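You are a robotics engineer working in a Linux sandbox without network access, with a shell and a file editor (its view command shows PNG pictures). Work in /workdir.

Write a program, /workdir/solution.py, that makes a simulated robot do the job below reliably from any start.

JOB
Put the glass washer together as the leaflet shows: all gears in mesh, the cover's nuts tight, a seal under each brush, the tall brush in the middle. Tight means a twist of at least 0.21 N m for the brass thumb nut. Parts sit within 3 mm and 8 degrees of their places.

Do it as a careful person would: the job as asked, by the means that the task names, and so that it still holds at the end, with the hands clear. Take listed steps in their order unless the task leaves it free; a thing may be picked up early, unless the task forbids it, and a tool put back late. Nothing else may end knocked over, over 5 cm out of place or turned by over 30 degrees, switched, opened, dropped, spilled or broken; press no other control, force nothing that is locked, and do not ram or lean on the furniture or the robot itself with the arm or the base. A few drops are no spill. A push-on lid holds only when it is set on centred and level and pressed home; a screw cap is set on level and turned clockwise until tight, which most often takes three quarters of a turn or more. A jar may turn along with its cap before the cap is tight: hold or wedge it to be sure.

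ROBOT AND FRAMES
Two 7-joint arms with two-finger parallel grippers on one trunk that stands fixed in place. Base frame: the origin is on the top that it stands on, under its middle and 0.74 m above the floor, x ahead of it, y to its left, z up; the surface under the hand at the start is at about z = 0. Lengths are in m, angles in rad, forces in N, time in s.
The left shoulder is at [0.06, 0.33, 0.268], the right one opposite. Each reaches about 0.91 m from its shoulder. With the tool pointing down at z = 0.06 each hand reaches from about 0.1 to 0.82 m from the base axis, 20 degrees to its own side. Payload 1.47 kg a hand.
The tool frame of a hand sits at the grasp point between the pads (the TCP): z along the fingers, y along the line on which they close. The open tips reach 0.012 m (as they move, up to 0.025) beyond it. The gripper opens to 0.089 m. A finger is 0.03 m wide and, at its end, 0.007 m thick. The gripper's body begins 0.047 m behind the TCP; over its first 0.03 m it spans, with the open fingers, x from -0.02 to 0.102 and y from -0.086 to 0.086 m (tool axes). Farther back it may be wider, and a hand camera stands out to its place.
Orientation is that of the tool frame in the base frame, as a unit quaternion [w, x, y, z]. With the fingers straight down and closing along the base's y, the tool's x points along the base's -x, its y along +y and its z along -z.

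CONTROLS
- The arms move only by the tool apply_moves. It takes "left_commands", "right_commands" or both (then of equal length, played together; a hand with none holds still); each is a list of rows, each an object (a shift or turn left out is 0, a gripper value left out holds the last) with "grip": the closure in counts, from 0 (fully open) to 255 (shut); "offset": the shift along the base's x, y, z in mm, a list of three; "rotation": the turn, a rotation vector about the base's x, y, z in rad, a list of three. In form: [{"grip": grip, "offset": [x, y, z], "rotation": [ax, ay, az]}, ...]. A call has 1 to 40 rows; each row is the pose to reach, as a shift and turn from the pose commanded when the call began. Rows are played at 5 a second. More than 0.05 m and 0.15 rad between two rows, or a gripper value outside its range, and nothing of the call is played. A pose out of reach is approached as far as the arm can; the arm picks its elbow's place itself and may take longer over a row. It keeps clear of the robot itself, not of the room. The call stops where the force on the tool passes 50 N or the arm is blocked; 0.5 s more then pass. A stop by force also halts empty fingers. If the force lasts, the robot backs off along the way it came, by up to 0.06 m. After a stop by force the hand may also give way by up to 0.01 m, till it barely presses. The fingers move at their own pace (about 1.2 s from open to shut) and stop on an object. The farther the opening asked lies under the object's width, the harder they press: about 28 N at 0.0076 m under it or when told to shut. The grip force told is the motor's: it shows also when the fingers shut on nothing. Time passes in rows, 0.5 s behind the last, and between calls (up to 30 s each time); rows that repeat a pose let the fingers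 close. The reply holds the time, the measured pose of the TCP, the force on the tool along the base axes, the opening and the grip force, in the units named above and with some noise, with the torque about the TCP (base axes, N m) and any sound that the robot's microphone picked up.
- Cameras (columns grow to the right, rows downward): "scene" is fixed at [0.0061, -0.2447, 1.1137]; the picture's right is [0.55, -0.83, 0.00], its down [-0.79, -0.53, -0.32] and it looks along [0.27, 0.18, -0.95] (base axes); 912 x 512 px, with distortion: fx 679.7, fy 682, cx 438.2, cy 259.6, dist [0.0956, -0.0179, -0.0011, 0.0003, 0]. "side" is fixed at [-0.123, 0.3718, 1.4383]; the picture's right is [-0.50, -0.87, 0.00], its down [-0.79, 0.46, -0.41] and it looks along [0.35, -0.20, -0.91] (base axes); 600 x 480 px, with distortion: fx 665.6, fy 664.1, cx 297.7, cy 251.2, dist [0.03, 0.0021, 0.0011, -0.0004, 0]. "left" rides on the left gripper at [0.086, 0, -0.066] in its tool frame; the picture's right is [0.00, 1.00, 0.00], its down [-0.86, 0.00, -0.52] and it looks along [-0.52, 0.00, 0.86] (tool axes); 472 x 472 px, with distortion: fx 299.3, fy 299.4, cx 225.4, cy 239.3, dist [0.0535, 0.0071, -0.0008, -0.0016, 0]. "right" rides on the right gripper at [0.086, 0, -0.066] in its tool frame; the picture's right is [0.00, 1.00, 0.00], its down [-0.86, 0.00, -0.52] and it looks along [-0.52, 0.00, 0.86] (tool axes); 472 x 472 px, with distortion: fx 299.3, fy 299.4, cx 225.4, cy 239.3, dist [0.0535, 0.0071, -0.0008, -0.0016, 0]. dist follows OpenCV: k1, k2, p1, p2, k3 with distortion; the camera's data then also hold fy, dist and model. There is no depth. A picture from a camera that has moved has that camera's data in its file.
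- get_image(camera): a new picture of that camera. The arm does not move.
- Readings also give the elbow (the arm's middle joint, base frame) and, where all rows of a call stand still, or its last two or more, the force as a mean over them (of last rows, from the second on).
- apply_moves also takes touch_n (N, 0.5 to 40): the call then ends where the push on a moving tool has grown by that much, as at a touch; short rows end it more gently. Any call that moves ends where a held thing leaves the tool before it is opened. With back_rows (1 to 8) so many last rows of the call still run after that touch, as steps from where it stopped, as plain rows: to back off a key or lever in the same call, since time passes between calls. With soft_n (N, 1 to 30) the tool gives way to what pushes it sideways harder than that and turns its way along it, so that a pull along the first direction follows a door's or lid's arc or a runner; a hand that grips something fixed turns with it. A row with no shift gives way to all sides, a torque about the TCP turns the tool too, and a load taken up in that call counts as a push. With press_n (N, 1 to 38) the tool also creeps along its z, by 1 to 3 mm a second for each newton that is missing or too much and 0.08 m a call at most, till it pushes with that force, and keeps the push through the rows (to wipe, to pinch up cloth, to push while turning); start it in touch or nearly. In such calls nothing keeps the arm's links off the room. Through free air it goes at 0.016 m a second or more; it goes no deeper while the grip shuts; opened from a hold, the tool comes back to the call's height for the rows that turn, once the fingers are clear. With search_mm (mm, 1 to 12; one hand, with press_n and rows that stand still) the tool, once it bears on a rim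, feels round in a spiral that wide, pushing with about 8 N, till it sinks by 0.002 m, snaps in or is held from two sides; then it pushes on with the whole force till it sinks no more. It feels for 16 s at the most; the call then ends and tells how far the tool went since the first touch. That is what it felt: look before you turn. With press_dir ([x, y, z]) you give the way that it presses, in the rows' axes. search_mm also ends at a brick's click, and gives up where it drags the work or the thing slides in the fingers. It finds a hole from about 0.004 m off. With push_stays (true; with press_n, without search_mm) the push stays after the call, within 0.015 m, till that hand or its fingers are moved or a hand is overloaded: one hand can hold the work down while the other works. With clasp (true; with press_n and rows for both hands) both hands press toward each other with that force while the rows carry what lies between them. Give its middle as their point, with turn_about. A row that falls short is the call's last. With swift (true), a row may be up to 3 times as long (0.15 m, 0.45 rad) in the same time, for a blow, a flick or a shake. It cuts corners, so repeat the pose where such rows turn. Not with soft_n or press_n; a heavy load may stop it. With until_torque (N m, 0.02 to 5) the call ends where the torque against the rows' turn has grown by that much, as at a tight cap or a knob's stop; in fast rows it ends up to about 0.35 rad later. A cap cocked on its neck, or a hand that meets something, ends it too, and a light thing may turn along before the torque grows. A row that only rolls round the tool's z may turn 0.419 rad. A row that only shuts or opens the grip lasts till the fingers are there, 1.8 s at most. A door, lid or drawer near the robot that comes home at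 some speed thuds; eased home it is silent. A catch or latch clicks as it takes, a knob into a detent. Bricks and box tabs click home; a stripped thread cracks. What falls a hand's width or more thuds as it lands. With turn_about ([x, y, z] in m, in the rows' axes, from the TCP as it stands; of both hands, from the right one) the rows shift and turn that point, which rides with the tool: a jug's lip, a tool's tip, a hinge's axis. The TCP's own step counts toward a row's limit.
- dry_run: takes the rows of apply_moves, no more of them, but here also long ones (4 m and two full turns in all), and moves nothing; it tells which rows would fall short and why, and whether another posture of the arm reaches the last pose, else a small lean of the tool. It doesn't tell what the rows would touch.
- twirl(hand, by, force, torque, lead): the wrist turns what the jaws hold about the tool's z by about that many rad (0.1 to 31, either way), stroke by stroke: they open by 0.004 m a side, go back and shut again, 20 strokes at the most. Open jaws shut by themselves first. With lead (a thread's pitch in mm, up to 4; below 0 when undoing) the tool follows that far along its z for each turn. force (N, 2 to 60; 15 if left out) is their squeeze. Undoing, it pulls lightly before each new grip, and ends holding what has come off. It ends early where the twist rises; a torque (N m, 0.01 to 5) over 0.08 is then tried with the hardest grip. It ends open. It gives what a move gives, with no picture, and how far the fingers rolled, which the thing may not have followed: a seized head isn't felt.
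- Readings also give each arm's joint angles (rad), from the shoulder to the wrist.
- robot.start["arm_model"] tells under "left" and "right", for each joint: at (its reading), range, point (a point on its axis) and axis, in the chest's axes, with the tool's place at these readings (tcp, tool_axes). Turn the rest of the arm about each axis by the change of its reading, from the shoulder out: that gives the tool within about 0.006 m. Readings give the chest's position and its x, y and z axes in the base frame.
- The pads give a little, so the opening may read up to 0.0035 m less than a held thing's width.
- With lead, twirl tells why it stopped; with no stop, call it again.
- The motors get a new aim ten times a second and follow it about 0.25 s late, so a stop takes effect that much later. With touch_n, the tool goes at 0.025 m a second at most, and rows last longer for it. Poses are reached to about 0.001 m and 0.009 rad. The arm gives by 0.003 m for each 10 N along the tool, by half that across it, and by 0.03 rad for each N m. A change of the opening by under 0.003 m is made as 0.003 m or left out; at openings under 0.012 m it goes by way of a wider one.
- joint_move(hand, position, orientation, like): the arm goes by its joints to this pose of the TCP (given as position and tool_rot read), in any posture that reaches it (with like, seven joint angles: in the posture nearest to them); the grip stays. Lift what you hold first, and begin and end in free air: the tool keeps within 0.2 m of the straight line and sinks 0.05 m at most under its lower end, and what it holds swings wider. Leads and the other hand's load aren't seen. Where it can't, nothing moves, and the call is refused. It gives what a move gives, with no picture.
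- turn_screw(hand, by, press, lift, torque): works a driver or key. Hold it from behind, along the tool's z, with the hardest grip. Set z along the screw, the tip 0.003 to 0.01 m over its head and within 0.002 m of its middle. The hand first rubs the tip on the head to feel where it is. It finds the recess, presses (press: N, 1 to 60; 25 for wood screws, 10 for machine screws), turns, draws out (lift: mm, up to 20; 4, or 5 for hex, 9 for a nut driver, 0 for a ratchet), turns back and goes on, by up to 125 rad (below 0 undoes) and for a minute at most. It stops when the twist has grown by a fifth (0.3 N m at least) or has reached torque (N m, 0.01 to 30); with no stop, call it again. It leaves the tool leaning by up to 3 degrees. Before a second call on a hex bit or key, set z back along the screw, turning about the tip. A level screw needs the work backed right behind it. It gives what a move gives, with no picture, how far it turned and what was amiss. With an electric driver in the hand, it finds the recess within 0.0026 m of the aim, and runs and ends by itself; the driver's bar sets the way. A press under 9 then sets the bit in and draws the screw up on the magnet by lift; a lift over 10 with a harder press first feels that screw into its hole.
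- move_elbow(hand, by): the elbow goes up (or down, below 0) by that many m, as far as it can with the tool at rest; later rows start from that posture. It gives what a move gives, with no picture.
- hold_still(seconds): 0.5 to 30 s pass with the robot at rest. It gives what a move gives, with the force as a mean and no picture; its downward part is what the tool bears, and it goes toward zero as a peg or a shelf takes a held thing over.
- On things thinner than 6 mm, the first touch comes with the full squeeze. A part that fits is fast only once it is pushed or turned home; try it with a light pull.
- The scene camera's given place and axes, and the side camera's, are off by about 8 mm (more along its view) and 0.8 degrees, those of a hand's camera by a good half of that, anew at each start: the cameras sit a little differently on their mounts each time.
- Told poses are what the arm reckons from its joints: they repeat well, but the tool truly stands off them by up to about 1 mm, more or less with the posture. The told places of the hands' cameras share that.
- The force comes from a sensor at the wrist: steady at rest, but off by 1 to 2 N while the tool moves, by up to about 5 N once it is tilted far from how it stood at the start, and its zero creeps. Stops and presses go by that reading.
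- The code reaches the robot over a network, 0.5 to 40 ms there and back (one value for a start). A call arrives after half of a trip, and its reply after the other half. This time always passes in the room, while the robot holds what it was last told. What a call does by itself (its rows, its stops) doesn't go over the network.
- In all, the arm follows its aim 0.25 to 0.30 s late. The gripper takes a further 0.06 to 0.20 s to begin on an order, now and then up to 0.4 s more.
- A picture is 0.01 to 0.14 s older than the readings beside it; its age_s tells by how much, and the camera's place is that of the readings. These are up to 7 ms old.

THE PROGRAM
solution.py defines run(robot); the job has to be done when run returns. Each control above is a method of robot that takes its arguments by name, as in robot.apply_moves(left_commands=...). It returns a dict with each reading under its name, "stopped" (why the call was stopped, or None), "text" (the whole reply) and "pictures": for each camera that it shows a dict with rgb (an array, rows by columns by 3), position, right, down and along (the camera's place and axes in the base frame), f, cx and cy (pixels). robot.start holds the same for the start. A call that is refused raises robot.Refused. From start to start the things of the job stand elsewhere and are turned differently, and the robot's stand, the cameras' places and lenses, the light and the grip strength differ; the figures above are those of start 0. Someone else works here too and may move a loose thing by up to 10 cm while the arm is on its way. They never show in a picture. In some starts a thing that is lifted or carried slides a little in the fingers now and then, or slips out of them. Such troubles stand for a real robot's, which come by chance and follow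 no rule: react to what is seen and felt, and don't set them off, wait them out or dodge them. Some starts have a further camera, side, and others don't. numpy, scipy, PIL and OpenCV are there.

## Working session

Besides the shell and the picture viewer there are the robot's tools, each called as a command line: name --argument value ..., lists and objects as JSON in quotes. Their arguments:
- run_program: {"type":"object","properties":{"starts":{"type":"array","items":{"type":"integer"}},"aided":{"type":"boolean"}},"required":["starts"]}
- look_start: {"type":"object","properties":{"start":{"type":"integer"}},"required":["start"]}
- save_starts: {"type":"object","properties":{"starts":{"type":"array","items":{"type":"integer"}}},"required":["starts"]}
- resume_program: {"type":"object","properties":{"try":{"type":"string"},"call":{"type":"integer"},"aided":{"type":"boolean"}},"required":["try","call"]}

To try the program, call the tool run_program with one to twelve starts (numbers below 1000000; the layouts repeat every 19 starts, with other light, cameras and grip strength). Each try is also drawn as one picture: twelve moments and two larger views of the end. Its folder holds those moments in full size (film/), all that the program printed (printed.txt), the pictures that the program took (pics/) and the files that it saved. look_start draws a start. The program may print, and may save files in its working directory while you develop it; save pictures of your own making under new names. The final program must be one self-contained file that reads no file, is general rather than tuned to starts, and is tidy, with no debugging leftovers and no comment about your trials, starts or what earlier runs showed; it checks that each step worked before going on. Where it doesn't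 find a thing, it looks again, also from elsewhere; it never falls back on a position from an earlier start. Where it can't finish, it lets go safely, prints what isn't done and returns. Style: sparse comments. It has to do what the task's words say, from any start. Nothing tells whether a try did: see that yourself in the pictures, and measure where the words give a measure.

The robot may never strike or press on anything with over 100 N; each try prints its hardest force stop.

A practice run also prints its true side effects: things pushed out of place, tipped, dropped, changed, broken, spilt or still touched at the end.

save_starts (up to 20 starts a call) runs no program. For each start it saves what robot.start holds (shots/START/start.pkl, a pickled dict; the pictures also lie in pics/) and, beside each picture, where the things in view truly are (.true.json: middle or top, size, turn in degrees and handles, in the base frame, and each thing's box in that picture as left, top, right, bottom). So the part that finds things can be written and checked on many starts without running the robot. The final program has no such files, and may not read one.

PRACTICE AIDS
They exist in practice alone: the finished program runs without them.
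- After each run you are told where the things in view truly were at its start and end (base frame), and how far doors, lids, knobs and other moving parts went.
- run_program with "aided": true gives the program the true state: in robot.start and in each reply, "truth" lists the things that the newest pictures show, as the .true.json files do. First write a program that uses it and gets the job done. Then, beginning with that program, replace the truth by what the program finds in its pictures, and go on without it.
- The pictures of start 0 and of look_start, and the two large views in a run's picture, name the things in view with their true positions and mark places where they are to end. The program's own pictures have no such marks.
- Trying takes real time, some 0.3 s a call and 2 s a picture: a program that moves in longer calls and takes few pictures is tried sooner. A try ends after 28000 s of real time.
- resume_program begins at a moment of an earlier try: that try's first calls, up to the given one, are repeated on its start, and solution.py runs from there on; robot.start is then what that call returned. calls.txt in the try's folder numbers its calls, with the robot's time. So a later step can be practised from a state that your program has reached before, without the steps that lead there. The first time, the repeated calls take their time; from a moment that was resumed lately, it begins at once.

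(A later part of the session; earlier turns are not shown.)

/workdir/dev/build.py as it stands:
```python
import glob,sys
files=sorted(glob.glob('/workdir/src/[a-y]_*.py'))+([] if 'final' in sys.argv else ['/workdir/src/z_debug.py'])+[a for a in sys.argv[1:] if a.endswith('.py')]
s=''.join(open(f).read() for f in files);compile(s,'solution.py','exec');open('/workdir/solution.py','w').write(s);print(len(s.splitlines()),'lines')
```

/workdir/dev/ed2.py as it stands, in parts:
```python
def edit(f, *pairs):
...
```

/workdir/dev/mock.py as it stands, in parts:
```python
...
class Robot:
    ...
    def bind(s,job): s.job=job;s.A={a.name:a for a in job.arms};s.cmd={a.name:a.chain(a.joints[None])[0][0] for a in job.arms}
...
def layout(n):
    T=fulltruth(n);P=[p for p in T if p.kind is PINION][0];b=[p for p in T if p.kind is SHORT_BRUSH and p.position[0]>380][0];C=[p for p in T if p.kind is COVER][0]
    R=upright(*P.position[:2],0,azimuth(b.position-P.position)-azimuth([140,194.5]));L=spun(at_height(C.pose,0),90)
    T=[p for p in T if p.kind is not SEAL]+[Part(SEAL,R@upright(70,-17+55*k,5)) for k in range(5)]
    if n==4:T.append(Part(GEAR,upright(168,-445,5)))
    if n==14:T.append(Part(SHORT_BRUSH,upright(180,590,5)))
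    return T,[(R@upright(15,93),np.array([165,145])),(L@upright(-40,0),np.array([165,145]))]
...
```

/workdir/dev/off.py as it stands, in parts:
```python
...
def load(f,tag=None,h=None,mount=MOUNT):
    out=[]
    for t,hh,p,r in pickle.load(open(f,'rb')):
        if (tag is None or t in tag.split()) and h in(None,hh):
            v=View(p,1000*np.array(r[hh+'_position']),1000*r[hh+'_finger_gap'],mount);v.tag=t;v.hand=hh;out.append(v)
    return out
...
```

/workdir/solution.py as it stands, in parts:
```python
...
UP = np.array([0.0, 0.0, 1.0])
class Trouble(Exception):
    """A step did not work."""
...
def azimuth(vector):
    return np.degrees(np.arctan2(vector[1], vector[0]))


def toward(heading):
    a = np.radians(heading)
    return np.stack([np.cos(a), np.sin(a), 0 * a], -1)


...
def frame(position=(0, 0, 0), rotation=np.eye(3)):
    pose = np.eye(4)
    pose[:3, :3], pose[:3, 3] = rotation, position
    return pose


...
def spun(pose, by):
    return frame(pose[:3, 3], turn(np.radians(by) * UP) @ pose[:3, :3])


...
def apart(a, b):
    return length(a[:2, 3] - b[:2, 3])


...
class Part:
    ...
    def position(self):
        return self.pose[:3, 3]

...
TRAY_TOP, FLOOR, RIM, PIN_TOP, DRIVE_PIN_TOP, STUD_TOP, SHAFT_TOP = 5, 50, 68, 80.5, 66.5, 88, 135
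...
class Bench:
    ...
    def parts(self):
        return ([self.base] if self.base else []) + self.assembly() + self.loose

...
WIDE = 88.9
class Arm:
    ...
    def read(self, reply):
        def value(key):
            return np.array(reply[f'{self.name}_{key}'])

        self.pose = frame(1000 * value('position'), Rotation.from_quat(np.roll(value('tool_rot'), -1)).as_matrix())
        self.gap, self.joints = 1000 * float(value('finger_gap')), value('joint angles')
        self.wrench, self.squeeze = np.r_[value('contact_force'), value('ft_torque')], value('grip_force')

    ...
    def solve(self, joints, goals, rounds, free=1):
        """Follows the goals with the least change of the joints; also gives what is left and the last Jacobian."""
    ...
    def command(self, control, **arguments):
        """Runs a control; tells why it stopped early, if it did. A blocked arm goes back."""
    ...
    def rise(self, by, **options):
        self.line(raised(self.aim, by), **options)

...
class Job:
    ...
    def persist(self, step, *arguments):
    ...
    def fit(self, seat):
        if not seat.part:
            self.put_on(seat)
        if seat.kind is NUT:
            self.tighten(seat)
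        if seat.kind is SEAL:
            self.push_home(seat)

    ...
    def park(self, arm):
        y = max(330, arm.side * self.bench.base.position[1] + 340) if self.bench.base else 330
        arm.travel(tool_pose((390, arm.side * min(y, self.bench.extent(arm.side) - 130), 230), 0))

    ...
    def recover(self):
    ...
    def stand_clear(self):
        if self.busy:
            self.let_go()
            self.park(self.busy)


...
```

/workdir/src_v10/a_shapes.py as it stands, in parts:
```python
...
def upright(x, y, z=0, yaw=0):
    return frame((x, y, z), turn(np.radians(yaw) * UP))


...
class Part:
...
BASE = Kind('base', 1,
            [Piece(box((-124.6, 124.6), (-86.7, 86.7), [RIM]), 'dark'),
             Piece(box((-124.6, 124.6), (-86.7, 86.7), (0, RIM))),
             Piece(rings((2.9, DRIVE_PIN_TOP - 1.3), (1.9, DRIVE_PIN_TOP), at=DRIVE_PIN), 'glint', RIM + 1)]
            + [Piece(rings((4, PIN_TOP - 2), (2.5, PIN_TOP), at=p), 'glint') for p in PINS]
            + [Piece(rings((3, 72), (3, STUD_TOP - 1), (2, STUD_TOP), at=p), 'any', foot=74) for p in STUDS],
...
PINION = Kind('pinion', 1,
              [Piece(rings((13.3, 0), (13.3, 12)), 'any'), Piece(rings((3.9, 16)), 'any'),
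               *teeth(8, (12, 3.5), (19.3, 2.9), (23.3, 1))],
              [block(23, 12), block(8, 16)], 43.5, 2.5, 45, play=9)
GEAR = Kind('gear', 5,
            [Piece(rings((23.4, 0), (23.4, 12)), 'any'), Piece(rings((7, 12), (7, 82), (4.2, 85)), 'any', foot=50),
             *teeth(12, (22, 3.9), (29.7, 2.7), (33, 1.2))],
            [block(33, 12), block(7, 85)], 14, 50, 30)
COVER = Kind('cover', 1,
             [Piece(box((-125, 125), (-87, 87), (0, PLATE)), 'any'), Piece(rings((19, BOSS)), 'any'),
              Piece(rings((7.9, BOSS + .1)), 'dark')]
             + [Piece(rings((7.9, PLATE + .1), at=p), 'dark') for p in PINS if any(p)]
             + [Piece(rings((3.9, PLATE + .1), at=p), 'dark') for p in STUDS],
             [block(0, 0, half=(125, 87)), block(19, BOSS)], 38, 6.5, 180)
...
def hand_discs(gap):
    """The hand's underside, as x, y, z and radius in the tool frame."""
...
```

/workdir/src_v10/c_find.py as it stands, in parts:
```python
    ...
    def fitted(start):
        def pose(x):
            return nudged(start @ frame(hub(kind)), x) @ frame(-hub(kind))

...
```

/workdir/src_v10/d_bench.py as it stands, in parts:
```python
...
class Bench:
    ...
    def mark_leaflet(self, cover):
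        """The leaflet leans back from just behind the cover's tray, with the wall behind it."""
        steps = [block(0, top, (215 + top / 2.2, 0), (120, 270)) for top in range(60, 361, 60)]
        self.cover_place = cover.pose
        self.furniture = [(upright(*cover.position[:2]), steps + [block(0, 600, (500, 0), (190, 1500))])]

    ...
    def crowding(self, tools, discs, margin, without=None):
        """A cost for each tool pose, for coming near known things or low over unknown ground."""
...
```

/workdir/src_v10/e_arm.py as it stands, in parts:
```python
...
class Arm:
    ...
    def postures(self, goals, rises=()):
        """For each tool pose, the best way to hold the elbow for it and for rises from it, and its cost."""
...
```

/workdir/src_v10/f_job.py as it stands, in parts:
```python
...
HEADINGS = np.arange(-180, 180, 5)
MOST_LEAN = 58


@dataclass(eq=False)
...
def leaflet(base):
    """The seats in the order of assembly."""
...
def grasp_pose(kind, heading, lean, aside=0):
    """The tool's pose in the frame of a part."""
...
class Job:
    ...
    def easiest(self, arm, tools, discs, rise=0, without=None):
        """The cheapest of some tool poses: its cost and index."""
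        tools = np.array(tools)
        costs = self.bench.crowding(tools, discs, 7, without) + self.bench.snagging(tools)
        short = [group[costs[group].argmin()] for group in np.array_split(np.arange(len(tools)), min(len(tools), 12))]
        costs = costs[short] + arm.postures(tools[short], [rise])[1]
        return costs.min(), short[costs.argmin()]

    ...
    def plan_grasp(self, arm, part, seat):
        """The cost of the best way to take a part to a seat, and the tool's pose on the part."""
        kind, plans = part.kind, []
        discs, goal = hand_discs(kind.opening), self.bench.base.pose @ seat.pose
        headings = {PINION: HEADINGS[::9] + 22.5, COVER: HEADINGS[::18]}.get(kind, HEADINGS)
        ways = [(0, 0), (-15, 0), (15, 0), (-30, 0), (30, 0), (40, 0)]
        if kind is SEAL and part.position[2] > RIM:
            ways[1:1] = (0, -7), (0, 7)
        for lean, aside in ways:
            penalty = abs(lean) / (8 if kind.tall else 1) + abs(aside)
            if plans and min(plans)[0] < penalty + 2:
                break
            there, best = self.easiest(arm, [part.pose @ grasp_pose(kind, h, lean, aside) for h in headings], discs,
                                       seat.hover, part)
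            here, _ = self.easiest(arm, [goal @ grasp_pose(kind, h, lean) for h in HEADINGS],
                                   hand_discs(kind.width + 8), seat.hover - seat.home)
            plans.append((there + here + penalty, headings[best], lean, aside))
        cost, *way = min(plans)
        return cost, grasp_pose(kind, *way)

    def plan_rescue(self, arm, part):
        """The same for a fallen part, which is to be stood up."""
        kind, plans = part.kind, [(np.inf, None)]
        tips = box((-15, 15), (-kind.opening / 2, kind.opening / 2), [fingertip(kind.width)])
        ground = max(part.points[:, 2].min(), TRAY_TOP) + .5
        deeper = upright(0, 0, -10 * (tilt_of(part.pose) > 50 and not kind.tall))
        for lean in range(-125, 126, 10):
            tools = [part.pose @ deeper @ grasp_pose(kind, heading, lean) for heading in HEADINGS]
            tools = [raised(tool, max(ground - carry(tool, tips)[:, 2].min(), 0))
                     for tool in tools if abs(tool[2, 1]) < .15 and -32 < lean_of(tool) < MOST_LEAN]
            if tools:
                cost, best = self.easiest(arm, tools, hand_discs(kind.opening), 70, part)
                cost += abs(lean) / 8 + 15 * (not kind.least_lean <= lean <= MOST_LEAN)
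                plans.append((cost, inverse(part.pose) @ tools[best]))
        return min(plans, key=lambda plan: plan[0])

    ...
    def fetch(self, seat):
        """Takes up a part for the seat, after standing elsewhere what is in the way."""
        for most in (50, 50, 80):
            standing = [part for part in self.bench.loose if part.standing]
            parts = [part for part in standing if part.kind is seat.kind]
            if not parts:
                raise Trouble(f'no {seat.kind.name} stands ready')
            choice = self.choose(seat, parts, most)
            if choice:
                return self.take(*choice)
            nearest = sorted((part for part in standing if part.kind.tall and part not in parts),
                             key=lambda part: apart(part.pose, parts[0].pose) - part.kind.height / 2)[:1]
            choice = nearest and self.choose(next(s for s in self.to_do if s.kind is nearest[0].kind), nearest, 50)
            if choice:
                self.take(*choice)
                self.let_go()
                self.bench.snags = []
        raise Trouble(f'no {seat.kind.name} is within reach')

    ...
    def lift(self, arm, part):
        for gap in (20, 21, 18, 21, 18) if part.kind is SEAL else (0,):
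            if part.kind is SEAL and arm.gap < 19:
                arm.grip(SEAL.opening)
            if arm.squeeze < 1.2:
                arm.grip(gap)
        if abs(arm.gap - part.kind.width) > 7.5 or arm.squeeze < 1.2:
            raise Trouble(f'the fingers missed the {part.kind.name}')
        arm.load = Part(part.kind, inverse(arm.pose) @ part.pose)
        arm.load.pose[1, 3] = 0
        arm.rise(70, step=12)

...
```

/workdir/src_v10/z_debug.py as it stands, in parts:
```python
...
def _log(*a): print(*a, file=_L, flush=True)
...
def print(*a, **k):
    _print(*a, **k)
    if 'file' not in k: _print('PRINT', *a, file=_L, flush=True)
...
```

```bash
cd /workdir && diff -q solution.py solution_v10.py; diff -rq src src_v10; cat dev/py; sed -n 1,30p dev/off.py; grep -n "" runs/032_start330/calls.txt | sed -n 160,215p | cut -c1-200; cat src/c_find.py
```

```text
#!/bin/bash
# py < script : runs a script with off.py loaded
cd /workdir/dev; export OMP_NUM_THREADS=1 OPENBLAS_NUM_THREADS=1
f=/workdir/dev/_t$$.py; (echo "from off import *; import off"; cat) > $f; python $f "$@"; rm $f
# offline helpers: loads src into this namespace
import glob,json,pickle,sys,time
for f in sorted(glob.glob('/workdir/src/[a-y]_*.py')): exec(compile(open(f).read(),f,'exec'))
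np.set_printoptions(precision=2,suppress=True,linewidth=190)
LOGS={int(f.split('start')[1].split('/')[0]):f for f in sorted(glob.glob('/workdir/runs/00[89]_start*/log.pkl'))}
def load(f,tag=None,h=None,mount=MOUNT):
    out=[]
    for t,hh,p,r in pickle.load(open(f,'rb')):
        if (tag is None or t in tag.split()) and h in(None,hh):
            v=View(p,1000*np.array(r[hh+'_position']),1000*r[hh+'_finger_gap'],mount);v.tag=t;v.hand=hh;out.append(v)
    return out
NAMES={'glass washer base':BASE,'gear cover':COVER,'orange drive pinion':PINION,'white brush gear':GEAR,'shaft seal':SEAL,'short brush':SHORT_BRUSH}
def truth(s):
    D={}
    for f in glob.glob(f'/workdir/shots/{s%19}/pics/*.true.json'):
        j=json.load(open(f)); j=j['things'] if isinstance(j,dict) else j
        for t in j:
            c=np.array(t['centre'])*1000;k=NAMES[t['name']]
            D[tuple(c.round())]=Part(k,upright(c[0],c[1],0 if k is BASE else 5*(c[2]-k.height/2>2.5),t['yaw']))
    return list(D.values())
def tw(M):
    D=inverse(MOUNT)@M;return np.r_[D[:3,3],1000*turn_between(np.eye(4),D)]
def overlay(v,parts,S=2,crop=None,hand=True,text=''):
    im=cv2.resize(np.clip(v.rgb[:,:,::-1],0,255).astype(np.uint8),None,fx=S,fy=S,interpolation=cv2.INTER_CUBIC)
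    L=v.layers(parts)
    for pcs,pose in [(p.kind.pieces,p.pose) for p in parts]+hand*[(finger_pieces(v.gap),v.tool)]:
        z=pose[2,3]
        for pc,X,p,n in v.outlines(pcs,inverse(v.camera)@pose,z,L):
            l=z+pc.level;free=(sample(L,p+2*n,np.inf)<l-.05)&(sample(L,p-1.5*n,np.inf)<l+.05)
            for q in p[free]: cv2.circle(im,tuple(int(a) for a in (q+.5)*S),int(S>3),(255,0,255) if pc.contrast else (255,255,0),-1)
160:160 244.2 s apply_moves
161:161 247.2 s apply_moves
162:162 247.9 s apply_moves
163:163 250.0 s apply_moves
164:164 251.1 s apply_moves
165:165 252.3 s apply_moves
166:166 253.4 s apply_moves
167:167 255.5 s joint_move
168:168 257.0 s joint_move
169:169 258.1 s apply_moves
170:170 259.1 s hold_still
171:171 259.1 s get_image
172:172 260.1 s apply_moves
173:173 262.2 s apply_moves
174:174 263.9 s apply_moves
175:175 265.6 s apply_moves
176:176 267.2 s apply_moves
177:177 268.9 s joint_move
178:178 270.0 s apply_moves
179:179 270.8 s apply_moves
180:180 273.4 s joint_move
181:181 275.1 s apply_moves
182:182 276.2 s hold_still
183:183 276.2 s get_image
184:184 278.9 s joint_move
185:185 280.7 s joint_move
186:186 282.4 s apply_moves
187:187 283.4 s hold_still
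188:188 283.4 s get_image
189:189 286.2 s joint_move
190:190 288.8 s joint_move
191:191 289.8 s hold_still
192:192 289.8 s get_image
193:193 292.6 s joint_move
194:194 293.6 s hold_still
195:195 293.6 s get_image
196:196 297.3 s joint_move
197:197 299.5 s joint_move
198:198 300.5 s hold_still
199:199 300.6 s get_image
200:200 304.5 s joint_move
201:201 307.1 s joint_move
202:202 308.1 s hold_still
203:203 308.1 s get_image
204:204 313.3 s joint_move
205:205 315.3 s joint_move
206:206 316.3 s hold_still
207:207 316.3 s get_image
208:208 321.2 s joint_move
209:209 323.9 s joint_move
210:210 324.9 s hold_still
211:211 324.9 s get_image
212:212 329.3 s joint_move
213:213 332.1 s joint_move
214:214 333.1 s hold_still
215:215 333.1 s get_image


# ---------------------------------------------------------------- finding parts

CELL = 2
GRID = np.stack(np.meshgrid(np.arange(-100, 700, CELL), np.arange(-800, 800, CELL), [0.0]), -1)[:, :, 0]
HUES = {SEAL: (-20, 10), PINION: (10, 29), NUT: (29, 62), TALL_BRUSH: (-155, -115), 'tray': (125, 175)}


def colour_mask(view, kind):
    rgb = cv2.GaussianBlur(view.rgb, (0, 0), .8)
    grey = rgb.mean(2)
    plain = (grey > 70) & (grey < 235) & (np.ptp(rgb, axis=2) < .35 * grey) & (rgb[..., 1] < 1.07 * grey)
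    white = np.median(np.vstack([rgb[plain], (150, 140, 130)]), 0)
    hue, saturation, value = cv2.split(cv2.cvtColor((rgb / white).astype(np.float32), cv2.COLOR_RGB2HSV))
    if kind is SHORT_BRUSH:
        return value < .42
    low, high = HUES[kind]
    vivid = {TALL_BRUSH: .6, 'tray': .22}.get(kind, .36)
    return (wrap(hue) > low) & (wrap(hue) < high) & (saturation > vivid) & (value > .2)


def top_view(views, images, layers, z, step=1):
    """The images blended on a level plane, leaving out what known things hide; NaN where unseen."""
    points = (GRID[::step, ::step] + z * UP).reshape(-1, 3)
    total = weights = 0
    for view, image, levels in zip(views, images, layers):
        pixels = view.project(points).astype(np.float32).reshape(len(GRID) // step, -1, 2)
        distance = length(points - view.camera[:3, 3]).reshape(pixels.shape[:2])
        free = (cv2.dilate(levels, np.ones((5, 5))) < z).astype(np.uint8)
        weight = cv2.remap(free, pixels, None, cv2.INTER_NEAREST) * (distance < 620) / distance ** 3
        total = total + weight * cv2.remap(image.astype(np.float32), pixels, None, cv2.INTER_LINEAR)
        weights = weights + weight
    return total / np.where(weights > 0, weights, np.nan)


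def ring_mean(image, inner, outer, waves=0):
    """For each cell, the mean over a ring round it, or the strength and phase of a wave along that ring."""
    side = np.arange(-(outer // CELL), outer // CELL + 1) * CELL
    offsets = side + 1j * side[:, None]
    ring = (abs(offsets) >= inner) & (abs(offsets) <= outer)
    kernel = ring * np.exp(1j * waves * np.angle(offsets)) / ring.sum()
    image = np.nan_to_num(image)
    return cv2.filter2D(image, -1, kernel.real) + (1j * cv2.filter2D(image, -1, kernel.imag) if waves else 0)


def grain(image):
    """The edges in an image, as complex numbers up to 1 at twice the angle of their normals."""
    down, across = np.gradient(cv2.GaussianBlur(image, (5, 5), 1))
    slope = np.nan_to_num(across + 1j * down)
    return slope ** 2 / (abs(slope) ** 2 + .03)


def peaks(score, least, spacing, most=10):
    score = np.nan_to_num(score)
    for _ in range(most):
        cell = np.unravel_index(score.argmax(), score.shape)
        if score[cell] < least:
            return
        yield cell
        cv2.circle(score, (int(cell[1]), int(cell[0])), spacing // CELL, 0, -1)


def spot_coloured(kind, views, layers, z):
    seen = top_view(views, [colour_mask(view, kind) for view in views], layers, z + 8)
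    radius = int(kind.radius) + 2
    score = ring_mean(seen, 0, radius) - 2 * ring_mean(seen, radius + 5, radius + 10)
    return [upright(*GRID[cell]) for cell in peaks(score, .27, 24)]


def spot_gears(kind, views, layers, z):
    grey = top_view(views, [view.channels['glint'] for view in views], layers, z + 9)
    seen = np.isfinite(grey) * 1.0
    detail = np.tanh((grey - ring_mean(grey, 0, 8) / (ring_mean(seen, 0, 8) + 1e-6)) / 5)
    wave = ring_mean(detail, 24, 31, 12)
    return [upright(*GRID[cell], np.angle(wave[cell], deg=True) / 12 + flip)
            for cell in peaks(abs(wave), .17, 50) for flip in (0, 15)]


def spot_brushes(kind, views, layers, z):
    masks = [colour_mask(view, kind) for view in views]
    slices = [top_view(views, masks, layers, z + h) for h in np.linspace(15, kind.height - 30, 4)]
    cap = top_view(views, [view.channels['glint'] for view in views], layers, z + kind.height)
    body = np.mean([ring_mean(cut, 13, 21) - .5 * ring_mean(cut, 32, 42) for cut in slices], 0)
    score = body + np.clip(ring_mean(cap, 0, 8) - ring_mean(cap, 13, 19), -50, 50) / 250
    return [upright(*GRID[cell]) for cell in peaks(score * (body > .35), .55, 44)]


def spot_plates(kind, views, layers, z):
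    """Looks for the rectangle that base and cover share."""
    corners = kind.pieces[0].points
    grey = top_view(views, [view.rgb[..., 0] ** .5 for view in views], layers, z + corners[:, 2].max(), 2)
    spectrum = np.fft.fft2(grain(grey))
    (w, h, _), run = corners.max(0), np.linspace(-1, 1, 50)
    outline = np.r_[w + 1j * h * run, -w + 1j * h * run, w * run + 1j * h, w * run - 1j * h] / (2 * CELL)
    found = []
    for yaw in np.arange(0, 180, 2.5):
        spin, template = np.exp(1j * np.radians(yaw)), np.zeros(grey.shape, complex)
        cells = np.round(outline * spin)
        np.add.at(template, (cells.imag.astype(int), cells.real.astype(int)), np.repeat([1, -1], 100) * spin ** 2 / 200)
        score = np.fft.ifft2(spectrum * np.fft.fft2(template).conj()).real
        found += [(score[cell], upright(*GRID[::2, ::2][cell], yaw)) for cell in peaks(score, .3, 10, 4)]
    poses = []
    for _, pose in sorted(found, key=lambda item: -item[0]):
        if all(apart(pose, other) > 12 for other in poses):
            poses.append(pose)
    return poses[:8]


SPOTTERS = {BASE: spot_plates, COVER: spot_plates, GEAR: spot_gears,
            TALL_BRUSH: spot_brushes, SHORT_BRUSH: spot_brushes}


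def find_trays(views):
    green = top_view(views, [colour_mask(view, 'tray') for view in views], [view.layers([]) for view in views], 10)
    mask = cv2.morphologyEx((green > .4).astype(np.uint8), cv2.MORPH_CLOSE, np.ones((25, 25)))
    outlines = cv2.findContours(mask, cv2.RETR_EXTERNAL, cv2.CHAIN_APPROX_SIMPLE)[0]
    return [(upright(*GRID[0, 0, :2] + CELL * np.array(centre), 0, yaw), np.array(size) * CELL / 2)
            for centre, size, yaw in map(cv2.minAreaRect, outlines) if min(size) * CELL > 150]


def best_match(matches):
    return max(matches, key=lambda match: match[1], default=(None, 0))


def sighting(part, views, layers, others, slack):
    """Measures a part in the views that show it best; gives its pose, how well it matches and how much shows."""
    points = carry(part.pose, np.vstack([piece.points for piece in part.kind.pieces[:2]]))
    shown = [(sample(levels, view.project(points), np.inf) < points[:, 2]).mean()
             for view, levels in zip(views, layers)]
    worth = [seen ** 3 / length(view.camera[:3, 3] - part.position) for view, seen in zip(views, shown)]
    pose, share = best_match(measure(views[k], part, others, slack)
                             for k in np.argsort(worth)[-2:] if worth[k] >= .6 * max(worth))
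    return pose, share, max(shown)


def find(kind, views, others, z, support=None, least=.52):
    """The parts of a kind that stand at about a height, best first; support gives the height under a place."""
    layers = [view.layers(others) for view in views]
    scored = []
    for pose in SPOTTERS.get(kind, spot_coloured)(kind, views, layers, z):
        part = Part(kind, at_height(pose, support(pose) if support else z))
        if abs(part.position[2] - z) < 6:
            part.pose, share, _ = sighting(part, views, layers, others, 10)
            scored.append((share, part))
    found = []
    for share, part in sorted(scored, key=lambda item: -item[0]):
        alone = all(apart(part.pose, other.pose) > .8 * (min(kind.radius, 30) + min(other.kind.radius, 25))
                    for other in found + others if abs(other.position[2] - z) < 15)
        if alone and share > max(least, {BASE: .72, COVER: .75, GEAR: .55, SEAL: .6, NUT: .6}.get(kind, 0)):
            found.append(part)
    return found


def find_again(view, part, others):
    """The pose of a part in a close view, where it may have shifted or come to stand on something; None if gone."""
    pose, share = best_match(measure(view, part, others, slack) for slack in (6, 18))
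    for by in (0, 4, -4):
        if share < .68:
            other = measure(view, Part(part.kind, raised(pose, by)), others, 10)
            pose, share = other if other[1] > max(share + .12, .68) else (pose, share)
    return pose if share >= (.42 if apart(pose, part.pose) < 1.5 else .5) else None


def clues(kind, view, others):
    """Where a picture shows a part's colour, or the fine detail of gear teeth, off the known things."""
    known = view.layers([part for part in others if part.kind not in (BASE, COVER)]) > -50
    if kind is GEAR:
        known |= cv2.morphologyEx(view.layers(others), cv2.MORPH_GRADIENT, np.ones((3, 3))) > 0
        grey, edges = (15 * view.rgb[..., 0] ** .5).astype(np.uint8), grain(view.rgb[..., 0] ** .5)
        means = cv2.blur(np.dstack([edges.real, edges.imag, abs(edges) + 1e-3]), (15, 15))
        mask = (cv2.absdiff(grey, cv2.medianBlur(grey, 11)) > 7) * (1 - length(means[..., :2]) / means[..., 2])
    else:
        mask = colour_mask(view, kind)
    return mask * (cv2.blur(known * 1.0, (9, 9)) < .01)


def hub(kind):
    """The point of a part that gives it away."""
    return BOSS * UP if kind is COVER else kind.flank[0].points.mean(0)


def spot_fallen(kind, views, others, landings):
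    """Points where the hub of a part may be, however it lies."""
    layers = [view.layers([part for part in others if part.kind.height > 100]) for view in views]
    images = [view.rgb[..., 0] ** .5 if kind is COVER else clues(kind, view, others) for view in views]
    heights, scores = np.arange(10, 161, 6), []
    for z in heights:
        seen = top_view(views, images, layers, z)
        if kind is COVER:
            edges = grain(seen)
            scores.append(sum(ring_mean(edges.real, *radii, 2).real + ring_mean(edges.imag, *radii, 2).imag
                              for radii in ((6, 9), (17, 20))))
        else:
            scores.append(ring_mean(seen ** 2, 0, max(kind.radius, kind.height / 3)))
    reach = length(Part(kind, frame(-hub(kind))).points).max()
    scores = scores * (heights[:, None, None] < landings + reach)
    best, score = heights[scores.argmax(0)], scores.max(0)
    return [GRID[cell] + best[cell] * UP for cell in peaks(score, .01 + score.max() / 4, 60, 8)]


def fit_fallen(kind, point, views, layers):
    """Fits a part with its hub near a point to several views, from all attitudes; gives its pose and match."""
    around, size = point + rings((kind.radius + kind.height / 2, 0)), 10 + kind.height / 6
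    worth = [(sample(levels, view.project(around), np.inf) < point[2] + 40).mean() ** 3
             / length(view.camera[:3, 3] - point) for view, levels in zip(views, layers)]
    sights = [(views[k], kind.flank, point[2] + kind.radius, layers[k])
              for k in np.argsort(worth)[-4:] if worth[k] >= .4 * sorted(worth)[-2]]

    def fitted(start):
        def pose(x):
            return nudged(start @ frame(hub(kind)), x) @ frame(-hub(kind))

        fit = Fit(sights, lambda x: [inverse(view.camera) @ pose(x) for view, *_ in sights], 6)
        fit.search((.7 * size, .7 * size, 1.4 * size, 280, 280, 280), 5).search((3, 3, 6, 120, 120, 120), 2)
        part = Part(kind, pose(fit.refine([30] * 3 + [500] * 3).x))
        return part.pose, np.mean(fit.shares()) * (part.points[:, 2].min() > -8)

    rough = [fitted(frame(point, turn(np.radians(tilt) * toward(heading))) @ upright(*-hub(kind), spin))
             for tilt in range(0, {COVER: 31, SEAL: 91}.get(kind, 181), 30)
             for heading in np.arange(0, 360, 360 / int(11.9 * np.sin(np.radians(tilt)) + 1))
             for spin in range(0, 180 if kind is COVER else 1, 20)]
    rough = sorted(rough, key=lambda match: match[1])[-5:]
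    return best_match(rough + [fitted(pose) for pose, _ in rough])


def find_fallen(kind, views, others, landings):
    layers, points = [view.layers(others) for view in views], spot_fallen(kind, views, others, landings)
    pose, share = best_match(fit_fallen(kind, point, views, layers) for point in points)
    return Part(kind, pose) if share > .6 else None


def seal_shows(view, pose):
    return sample(colour_mask(view, SEAL), view.project(carry(pose, rings((10, 9))))).mean() > .4


def find_held(view, load):
    """The pose of a part in the hand, where it may have slid or spun, and how well it matches."""
    kind = load.kind
    lever = max(length(load.position) - 15, kind.radius)
    pose, share = measure_held(view, load, 3, 0, (0, 6, 3000 / lever), (.05, 9, 3))
    spins = np.arange(0, min(kind.period / 2, 20) + 1, 200 / kind.radius)
    for slide, spin in sorted(product(np.arange(-11, kind.height - kind.hold, 7), {*spins, *-spins}), key=length):
        if share < (.8 if slide > 0 and not spin else .66):
            other = measure_held(view, load, slide, spin, (5, 6, 8000 / lever), (3, 15, 200))
            pose, share = other if other[1] > max(share + .12, .68) else (pose, share)
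    return pose, share
```

```bash
cd /workdir/dev && sed -n '1,/^for n in (map/p' mock.py | sed '$d' > mk.py && ./py <<'E'
from mk import *
for n in (7,3,1,0):
    T,trays=layout(n);r=Robot(n);job=Job(r);r.bind(job);b=job.bench
    b.trays=trays;b.base=[p for p in T if p.kind is BASE][0];b.loose=[p for p in T if p.kind not in (BASE,GEAR,PINION)]
    cov=[p for p in T if p.kind is COVER][0];b.mark_leaflet(Part(COVER,cov.pose.copy()))
    seats=leaflet(b.base)
    for s in seats[:6]: b.fitted.append(Part(s.kind,s.pose))
    seat=seats[6]
    cov.pose=b.base.pose@upright(5,-5,135,174)
    print(n,b.base.position)
    for arm in job.arms:
        print(' ',arm.name,job.plan_grasp(arm,cov,seat)[0])
        tools=np.array([cov.pose@grasp_pose(COVER,h,0) for h in HEADINGS[::18]])
        print('   ',b.crowding(tools,hand_discs(47),7,cov),[arm.postures(tools,[k])[1] for k in (155,70,40)])
E
```

```text
7 [389.  51.   0.]
  left 106.74495589075339
    [0. 0. 0. 0.] [array([59.66, 61.03, 61.85, 59.94]), array([0.12, 1.57, 2.15, 0.31]), array([0.12, 1.57, 2.15, 0.31])]
  right 105.0537024280414
    [0. 0. 0. 0.] [array([60.09, 60.42, 62.4 , 61.4 ]), array([0.3 , 0.13, 1.6 , 2.12]), array([0.3 , 0.13, 1.6 , 2.12])]
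3 [321. 128.   0.]
  left 108.62756813231364
    [0. 0. 0. 0.] [array([1.66, 0.15, 0.27, 2.05]), array([1.66, 0.15, 0.27, 2.05]), array([1.66, 0.15, 0.27, 2.05])]
  right 105.06956195246177
    [0. 0. 0. 0.] [array([57.93, 58.04, 56.37, 56.34]), array([1.79, 1.91, 0.23, 0.19]), array([1.79, 1.91, 0.23, 0.19])]
1 [307.  24.   0.]
  left 108.37784155700376
    [0. 0. 0. 0.] [array([2.35, 0.39, 0.08, 1.41]), array([2.35, 0.39, 0.08, 1.41]), array([2.35, 0.39, 0.08, 1.41])]
  right 105.48694383309508
    [0. 0. 0. 0.] [array([33.84, 34.27, 32.58, 32.46]), array([1.04, 5.2 , 0.63, 0.01]), array([1.04, 5.2 , 0.63, 0.01])]
0 [280.  54.   0.]
  left 113.8231295457828
    [0. 0. 0. 0.] [array([2.04, 0.27, 0.15, 1.67]), array([2.04, 0.27, 0.15, 1.67]), array([2.04, 0.27, 0.15, 1.67])]
  right 107.96637667221763
    [0. 0. 0. 0.] [array([20.68, 21.58, 20.17, 19.82]), array([1.14, 2.73, 0.56, 0.03]), array([1.14, 2.73, 0.56, 0.03])]
```

```bash
cd /workdir/dev && python - <<'E'
from ed2 import *
edit('f_job.py',
("""                                       seat.hover, part)
            here, _ = self.easiest(arm, [goal @ grasp_pose(kind, h, lean) for h in HEADINGS],
                                   hand_discs(kind.width + 8), seat.hover - seat.home)
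""","""                                       max(seat.hover + TRAY_TOP - part.position[2], LIFT), part)
            here, _ = self.easiest(arm, [goal @ grasp_pose(kind, h, lean) for h in HEADINGS],
                                   hand_discs(kind.width + 8), seat.hover - seat.home, part)
"""),
("""        arm.rise(70, step=12)""","""        arm.rise(LIFT, step=12)"""),
("""hand_discs(kind.opening), 70, part)""","""hand_discs(kind.opening), LIFT, part)"""),
("""MOST_LEAN = 58
""","""MOST_LEAN = 58
LIFT = 70
"""),
("""            nearest = sorted((part for part in standing if part.kind.tall and part not in parts),
                             key=lambda part: apart(part.pose, parts[0].pose) - part.kind.height / 2)[:1]
""","""            near = [part for part in standing if part not in parts and apart(part.pose, parts[0].pose) < 170]
            nearest = sorted((part for part in near if part.kind.tall),
                             key=lambda part: apart(part.pose, parts[0].pose) - part.kind.height / 2)[:1]
"""))
E
cat xr.py; cat ../src/z_debug.py; cat k.sh c.sh
```

```text
# experiment: real job with forced drops in mid-carry
_rng = np.random.default_rng(int(time.time() * 1e6) % 1000003)
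def _drop_swing(arm, joints, fraction):
    q = arm.joints + fraction * (joints - arm.joints); T = arm.chain(np.array([q, joints]))[0]
    _swing(arm, q, T[0])
    way = toward(azimuth((T[1] - T[0])[:, 3])); k = arm.load.kind
    tip = 0 if k is COVER else _rng.uniform(.15, .4)
    rows = [{'offset': (way * 22 * i + 3 * i * UP).tolist(), 'rotation': (arm.aim[:3, 1] * min(tip, .14 * i)).tolist()} for i in (1, 2, 3, 4)]
    rows[1]['grip'] = 255 * (1 - (k.width + 7) / WIDE)
    _log('DROP', k.name, fraction, (T[0] @ arm.load.pose)[:3, 3]); arm.load = None
    arm.command('apply_moves', **{f'{arm.name}_commands': rows}); arm.aim = nudged(arm.aim, np.r_[rows[-1]['offset'], 1000 * np.array(rows[-1]['rotation'])])
    raise Trouble('X ' + k.name)
_swing = Arm.swing; _D = {'on': None}
def _sw(arm, joints, goal, splits=2):
    if arm.load and _D['on'] is not None:
        f = _D['on']; _D['on'] = None; _drop_swing(arm, joints, f)
    _swing(arm, joints, goal, splits)
Arm.swing = _sw
_insert = Job.insert
def _ins(job, arm, seat):
    k = 19 - len(job.to_do)
    if k in _D['drops']: _D['drops'].remove(k); _D['on'] = _rng.uniform(.05, .5)
    if k in _D['cock']:
        _D['cock'].remove(k); place = _insert(job, arm, seat); arm.rise(2)
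        arm.line(frame(_rng.uniform(1.8, 2.6) * toward(_rng.uniform(0, 360))) @ arm.aim); _log('COCK'); return place
    return _insert(job, arm, seat)
Job.insert = _ins
def _run(robot):
    job = Job(robot); b = job.bench
    for step, arm in product((job.duck, job.park), job.arms): job.persist(step, arm)
    job.persist(job.get_bearings)
    job.to_do = leaflet(b.base)
    x = b.base.position[0]; mode = 0 if x < 300 else 1
    _D['drops'], _D['cock'], skip = [([0, 1, 3, 5, 8], [], [7, *range(9, 19)]), ([13, 14, 16, 17, 18], [], [0, 7, 8])][mode]
    _log('MODE', mode)
    while job.to_do:
        for attempt in range(0 if 19 - len(job.to_do) in skip else 5):
            try:
                if attempt: job.recover()
                job.fit(job.to_do[0]); break
            except Trouble as t:
                print(19 - len(job.to_do), str(t)[:60])
                if attempt == 4: job.let_go()
        job.to_do.pop(0)
    job.park(job.busy)


# ======== development only
import pickle, sys, time, traceback
np.set_printoptions(precision=2, suppress=True, linewidth=250)
_L = open('log.txt', 'w'); _V = []; _T0 = time.time(); _S = {'n': 0, 't': 0}
def _log(*a): print(*a, file=_L, flush=True)
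def _where(): return '/'.join(f.name for f in traceback.extract_stack()[:-2] if f.name in Job.__dict__ and f.name not in ('run', 'persist') or f.name in ('travel', 'settle', 'lower', 'grip', 'roll', 'rise', 'feel_for_hole', 'bear_down'))
def _lean(T): return np.degrees(np.arcsin(T[2, 0]))
def _hook(owner, name, after):
    f = owner[name] if isinstance(owner, dict) else getattr(owner, name)
    def g(*a, **k):
        x = f(*a, **k); after(x, *a, **k); return x
    owner.__setitem__(name, g) if isinstance(owner, dict) else setattr(owner, name, g)
def _read(x, arm, r):
    if not hasattr(arm, 'aim'): return
    _S['n'] += 1; _S['t'] = r['time']
    ex = {k: v for k, v in r.items() if k not in arm.robot.start and 'allow' not in k and 'mean' not in k and 'stop' not in k}
    _log(f"{_S['n']} {r['time']:.1f} ({time.time() - _T0:.0f}) {arm.name[0]} {_where()}", arm.pose[:3, 3].round(1), f'h{heading_of(arm.pose):.1f}/{_lean(arm.pose):.1f} gap {arm.gap:.1f} g', r[arm.name + '_grip_force'], 'F', arm.wrench[:3], f'M {arm.wrench[5]:.2f}', 'q', arm.joints, f'st {arm.strain(arm.joints[None])[0]:.0f}', (r['stopped'] or '')[:130], ex or '')
_hook(Arm, 'read', _read)
def _pk(p): return p and (p.kind.name, p.pose.copy())
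def _look(v, arm):
    _S['n'] += 1; b = arm.bench; v.n = _S['n']
    _V.append(dict(n=v.n, hand=arm.name, tag=_where(), position=v.tool[:3, 3].copy(), gap=v.gap, mount=v.mount, parts=[_pk(p) for p in b.parts()], load=_pk(arm.load), fitted=[_pk(p) for p in b.fitted], trays=b.trays))
_hook(Arm, 'look', _look)
def _measure(x, view, part, others, slack):
    if 'sighting' not in [f.name for f in traceback.extract_stack()]:
        _log(f'  MEASURE {view.n} {part.kind.name} slack {slack}', x[0][:3, 3], 'moved', (x[0] - part.pose)[:2, 3], f'{wrap(azimuth(x[0][:, 0]) - azimuth(part.pose[:, 0])):.2f} share {x[1]:.2f}')
_hook(globals(), 'measure', _measure)
_hook(globals(), 'measure_held', lambda x, v, l, *a: _log(f'  HELD {v.n} {l.kind.name}', (x[0] - l.pose)[:3, 3], (1000 * turn_between(l.pose, x[0])).round(), f'share {x[1]:.2f}'))
_hook(globals(), 'calibrate', lambda x, v, b=None: _log('  MOUNT', (inverse(MOUNT) @ x[0])[:3, 3], 1000 * turn_between(np.eye(4), inverse(MOUNT) @ x[0])))
_hook(Job, 'take_stock', lambda x, j, v: _log('  STOCK', x, ' '.join('%s(%d,%d,%d)' % (p.kind.name[:2], *p.position) for p in j.bench.loose)))
_hook(Arm, 'route', lambda x, a, g, d: _log(f'  ROUTE hazard {x[1]:.1f} stops {len(x[0])}', x[0][-1]))
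_hook(Job, 'plan_grasp', lambda x, j, a, p, s: _log('  PLAN', a.name, p.kind.name, p.position, round(x[0], 1), round(lean_of(x[1]))))
_hook(Job, 'plan_rescue', lambda x, j, a, p: _log('  RESCUE PLAN', a.name, round(x[0], 1), x[1] is not None and (round(lean_of(x[1])), round(lean_of(p.pose @ x[1])), round(heading_of(p.pose @ x[1])))))
_hook(globals(), 'fit_fallen', lambda x, k, p, v, o: _log('  FALLEN', k.name, p, 'share', int(100 * x[1]), carry(x[0], (0, 0, k.height / 2)), round(tilt_of(x[0])), round(azimuth(x[0][:, 2])), '' if x[1] > .58 else 'None'))
_run = run
_print = print
def print(*a, **k):
    _print(*a, **k)
    if 'file' not in k: _print('PRINT', *a, file=_L, flush=True)
def run(robot):
    try: _run(robot)
    finally:
        pickle.dump(_V, open('views.pkl', 'wb')); print(f"sim {_S['t']:.0f} s, real {time.time() - _T0:.0f} s, cpu {time.process_time():.0f} s")
#!/bin/bash
d=$(ls -d /workdir/runs/*_start$1 | tail -1)
awk '/^[0-9]/{n=$1} /^(PRINT|DROP|COCK)|HINTS|FALLEN|RESCUE/{print n, $0}' $d/log.txt | sed -E 's/ +/ /g; s/\[ /[/g; s/([0-9])\.[0-9]+/\1/g; s/\. / /g; s/array//; s/\[[0-9]+(, [0-9]+){3,}\]/V/' | cut -c1-${W:-130}
#!/bin/bash
# c.sh START from to : very compact log
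d=$(ls -d /workdir/runs/*_start$1 | tail -1)
awk -v a=$2 -v b=$3 '/^[0-9]/{n=$1} n>=a&&n<=b' $d/log.txt | grep -v 'STOCK\|ROUTE\|PLAN' | sed -E 's/ [0-9.]+ \([0-9]+\)//; s/ q \[[^]]*\] st 0//; s/ q \[[^]]*\]//; s/ +/ /g; s/\[ /[/g; s/stopped (in row ([0-9]+) )?\((left|right) hand\): the (.{10}).*/STOP\2 \4/; s/ [a-z_\/]*\/([a-z_]+\/[a-z_]+) / \1 /; s/ gap / /' | cut -c1-${W:-150}
```

```bash
cd /workdir/dev && cat > xw.py <<'E'

# experiment: real job with forced drops over the washer
_rng = np.random.default_rng(int(time.time() * 1e6) % 1000003)
_swing = Arm.swing; _D = {'on': None}
def _sw(arm, joints, goal, splits=2):
    if arm.load and _D['on'] is not None and apart(goal @ arm.load.pose, _D['place']) < 3:
        off = _D['on']; _D['on'] = None; k = arm.load.kind
        way = toward(azimuth((goal - arm.pose)[:, 3]))
        at = frame(-1.5 * off * way) @ spun(goal, _rng.uniform(-.4, .4) * off)
        _swing(arm, arm.solve(joints[None], at[None], 4)[0][0], at)
        rows = [{'offset': (way * off * .4 * i).tolist()} for i in (1, 2, 3)]
        rows[0]['grip'] = 255 * (1 - (k.width + 7) / WIDE)
        _log('DROP', k.name, off, (at @ arm.load.pose)[:3, 3]); arm.load = None
        arm.command('apply_moves', **{f'{arm.name}_commands': rows}); arm.aim = frame(rows[-1]['offset']) @ arm.aim
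        _D['last'] = k.name
        raise Trouble(f'X {k.name} {off}')
    _swing(arm, joints, goal, splits)
Arm.swing = _sw
_insert = Job.insert
def _ins(job, arm, seat):
    k = 19 - len(job.to_do)
    if k in _D['drops']:
        _D['drops'].remove(k); _D['on'] = _rng.choice([0, 0, 6, 15, 35]); _D['place'] = job.bench.base.pose @ seat.pose
    return _insert(job, arm, seat)
Job.insert = _ins
def _run(robot):
    job = Job(robot); b = job.bench
    for step, arm in product((job.duck, job.park), job.arms): job.persist(step, arm)
    job.persist(job.get_bearings)
    job.to_do = leaflet(b.base)
    y = b.base.position[1]; mode = 0 if y < 12 else 1 if y < 100 else 2
    _D['drops'], skip = [([0, 2, 4, 6], [*range(7, 19)]), ([6, 7, 10, 11], [0, 8, *range(12, 19)]), ([6, 15, 18], [0, 7, 8])][mode]
    print('MODE', mode)
    while job.to_do:
        for attempt in range(0 if 19 - len(job.to_do) in skip else 4):
            try:
                if attempt: job.recover()
                job.fit(job.to_do[0]); break
            except Trouble as t:
                print(19 - len(job.to_do), str(t)[:60])
                if attempt == 3: print('GAVE UP'); return job.stand_clear()
        job.to_do.pop(0)
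    job.park(job.busy)
E
cd .. && python dev/build.py dev/xw.py && python -c "import ast;ast.parse(open('solution.py').read())" && tail -3 solution.py
```

```text
1795 lines
                if attempt == 3: print('GAVE UP'); return job.stand_clear()
        job.to_do.pop(0)
    job.park(job.busy)
```

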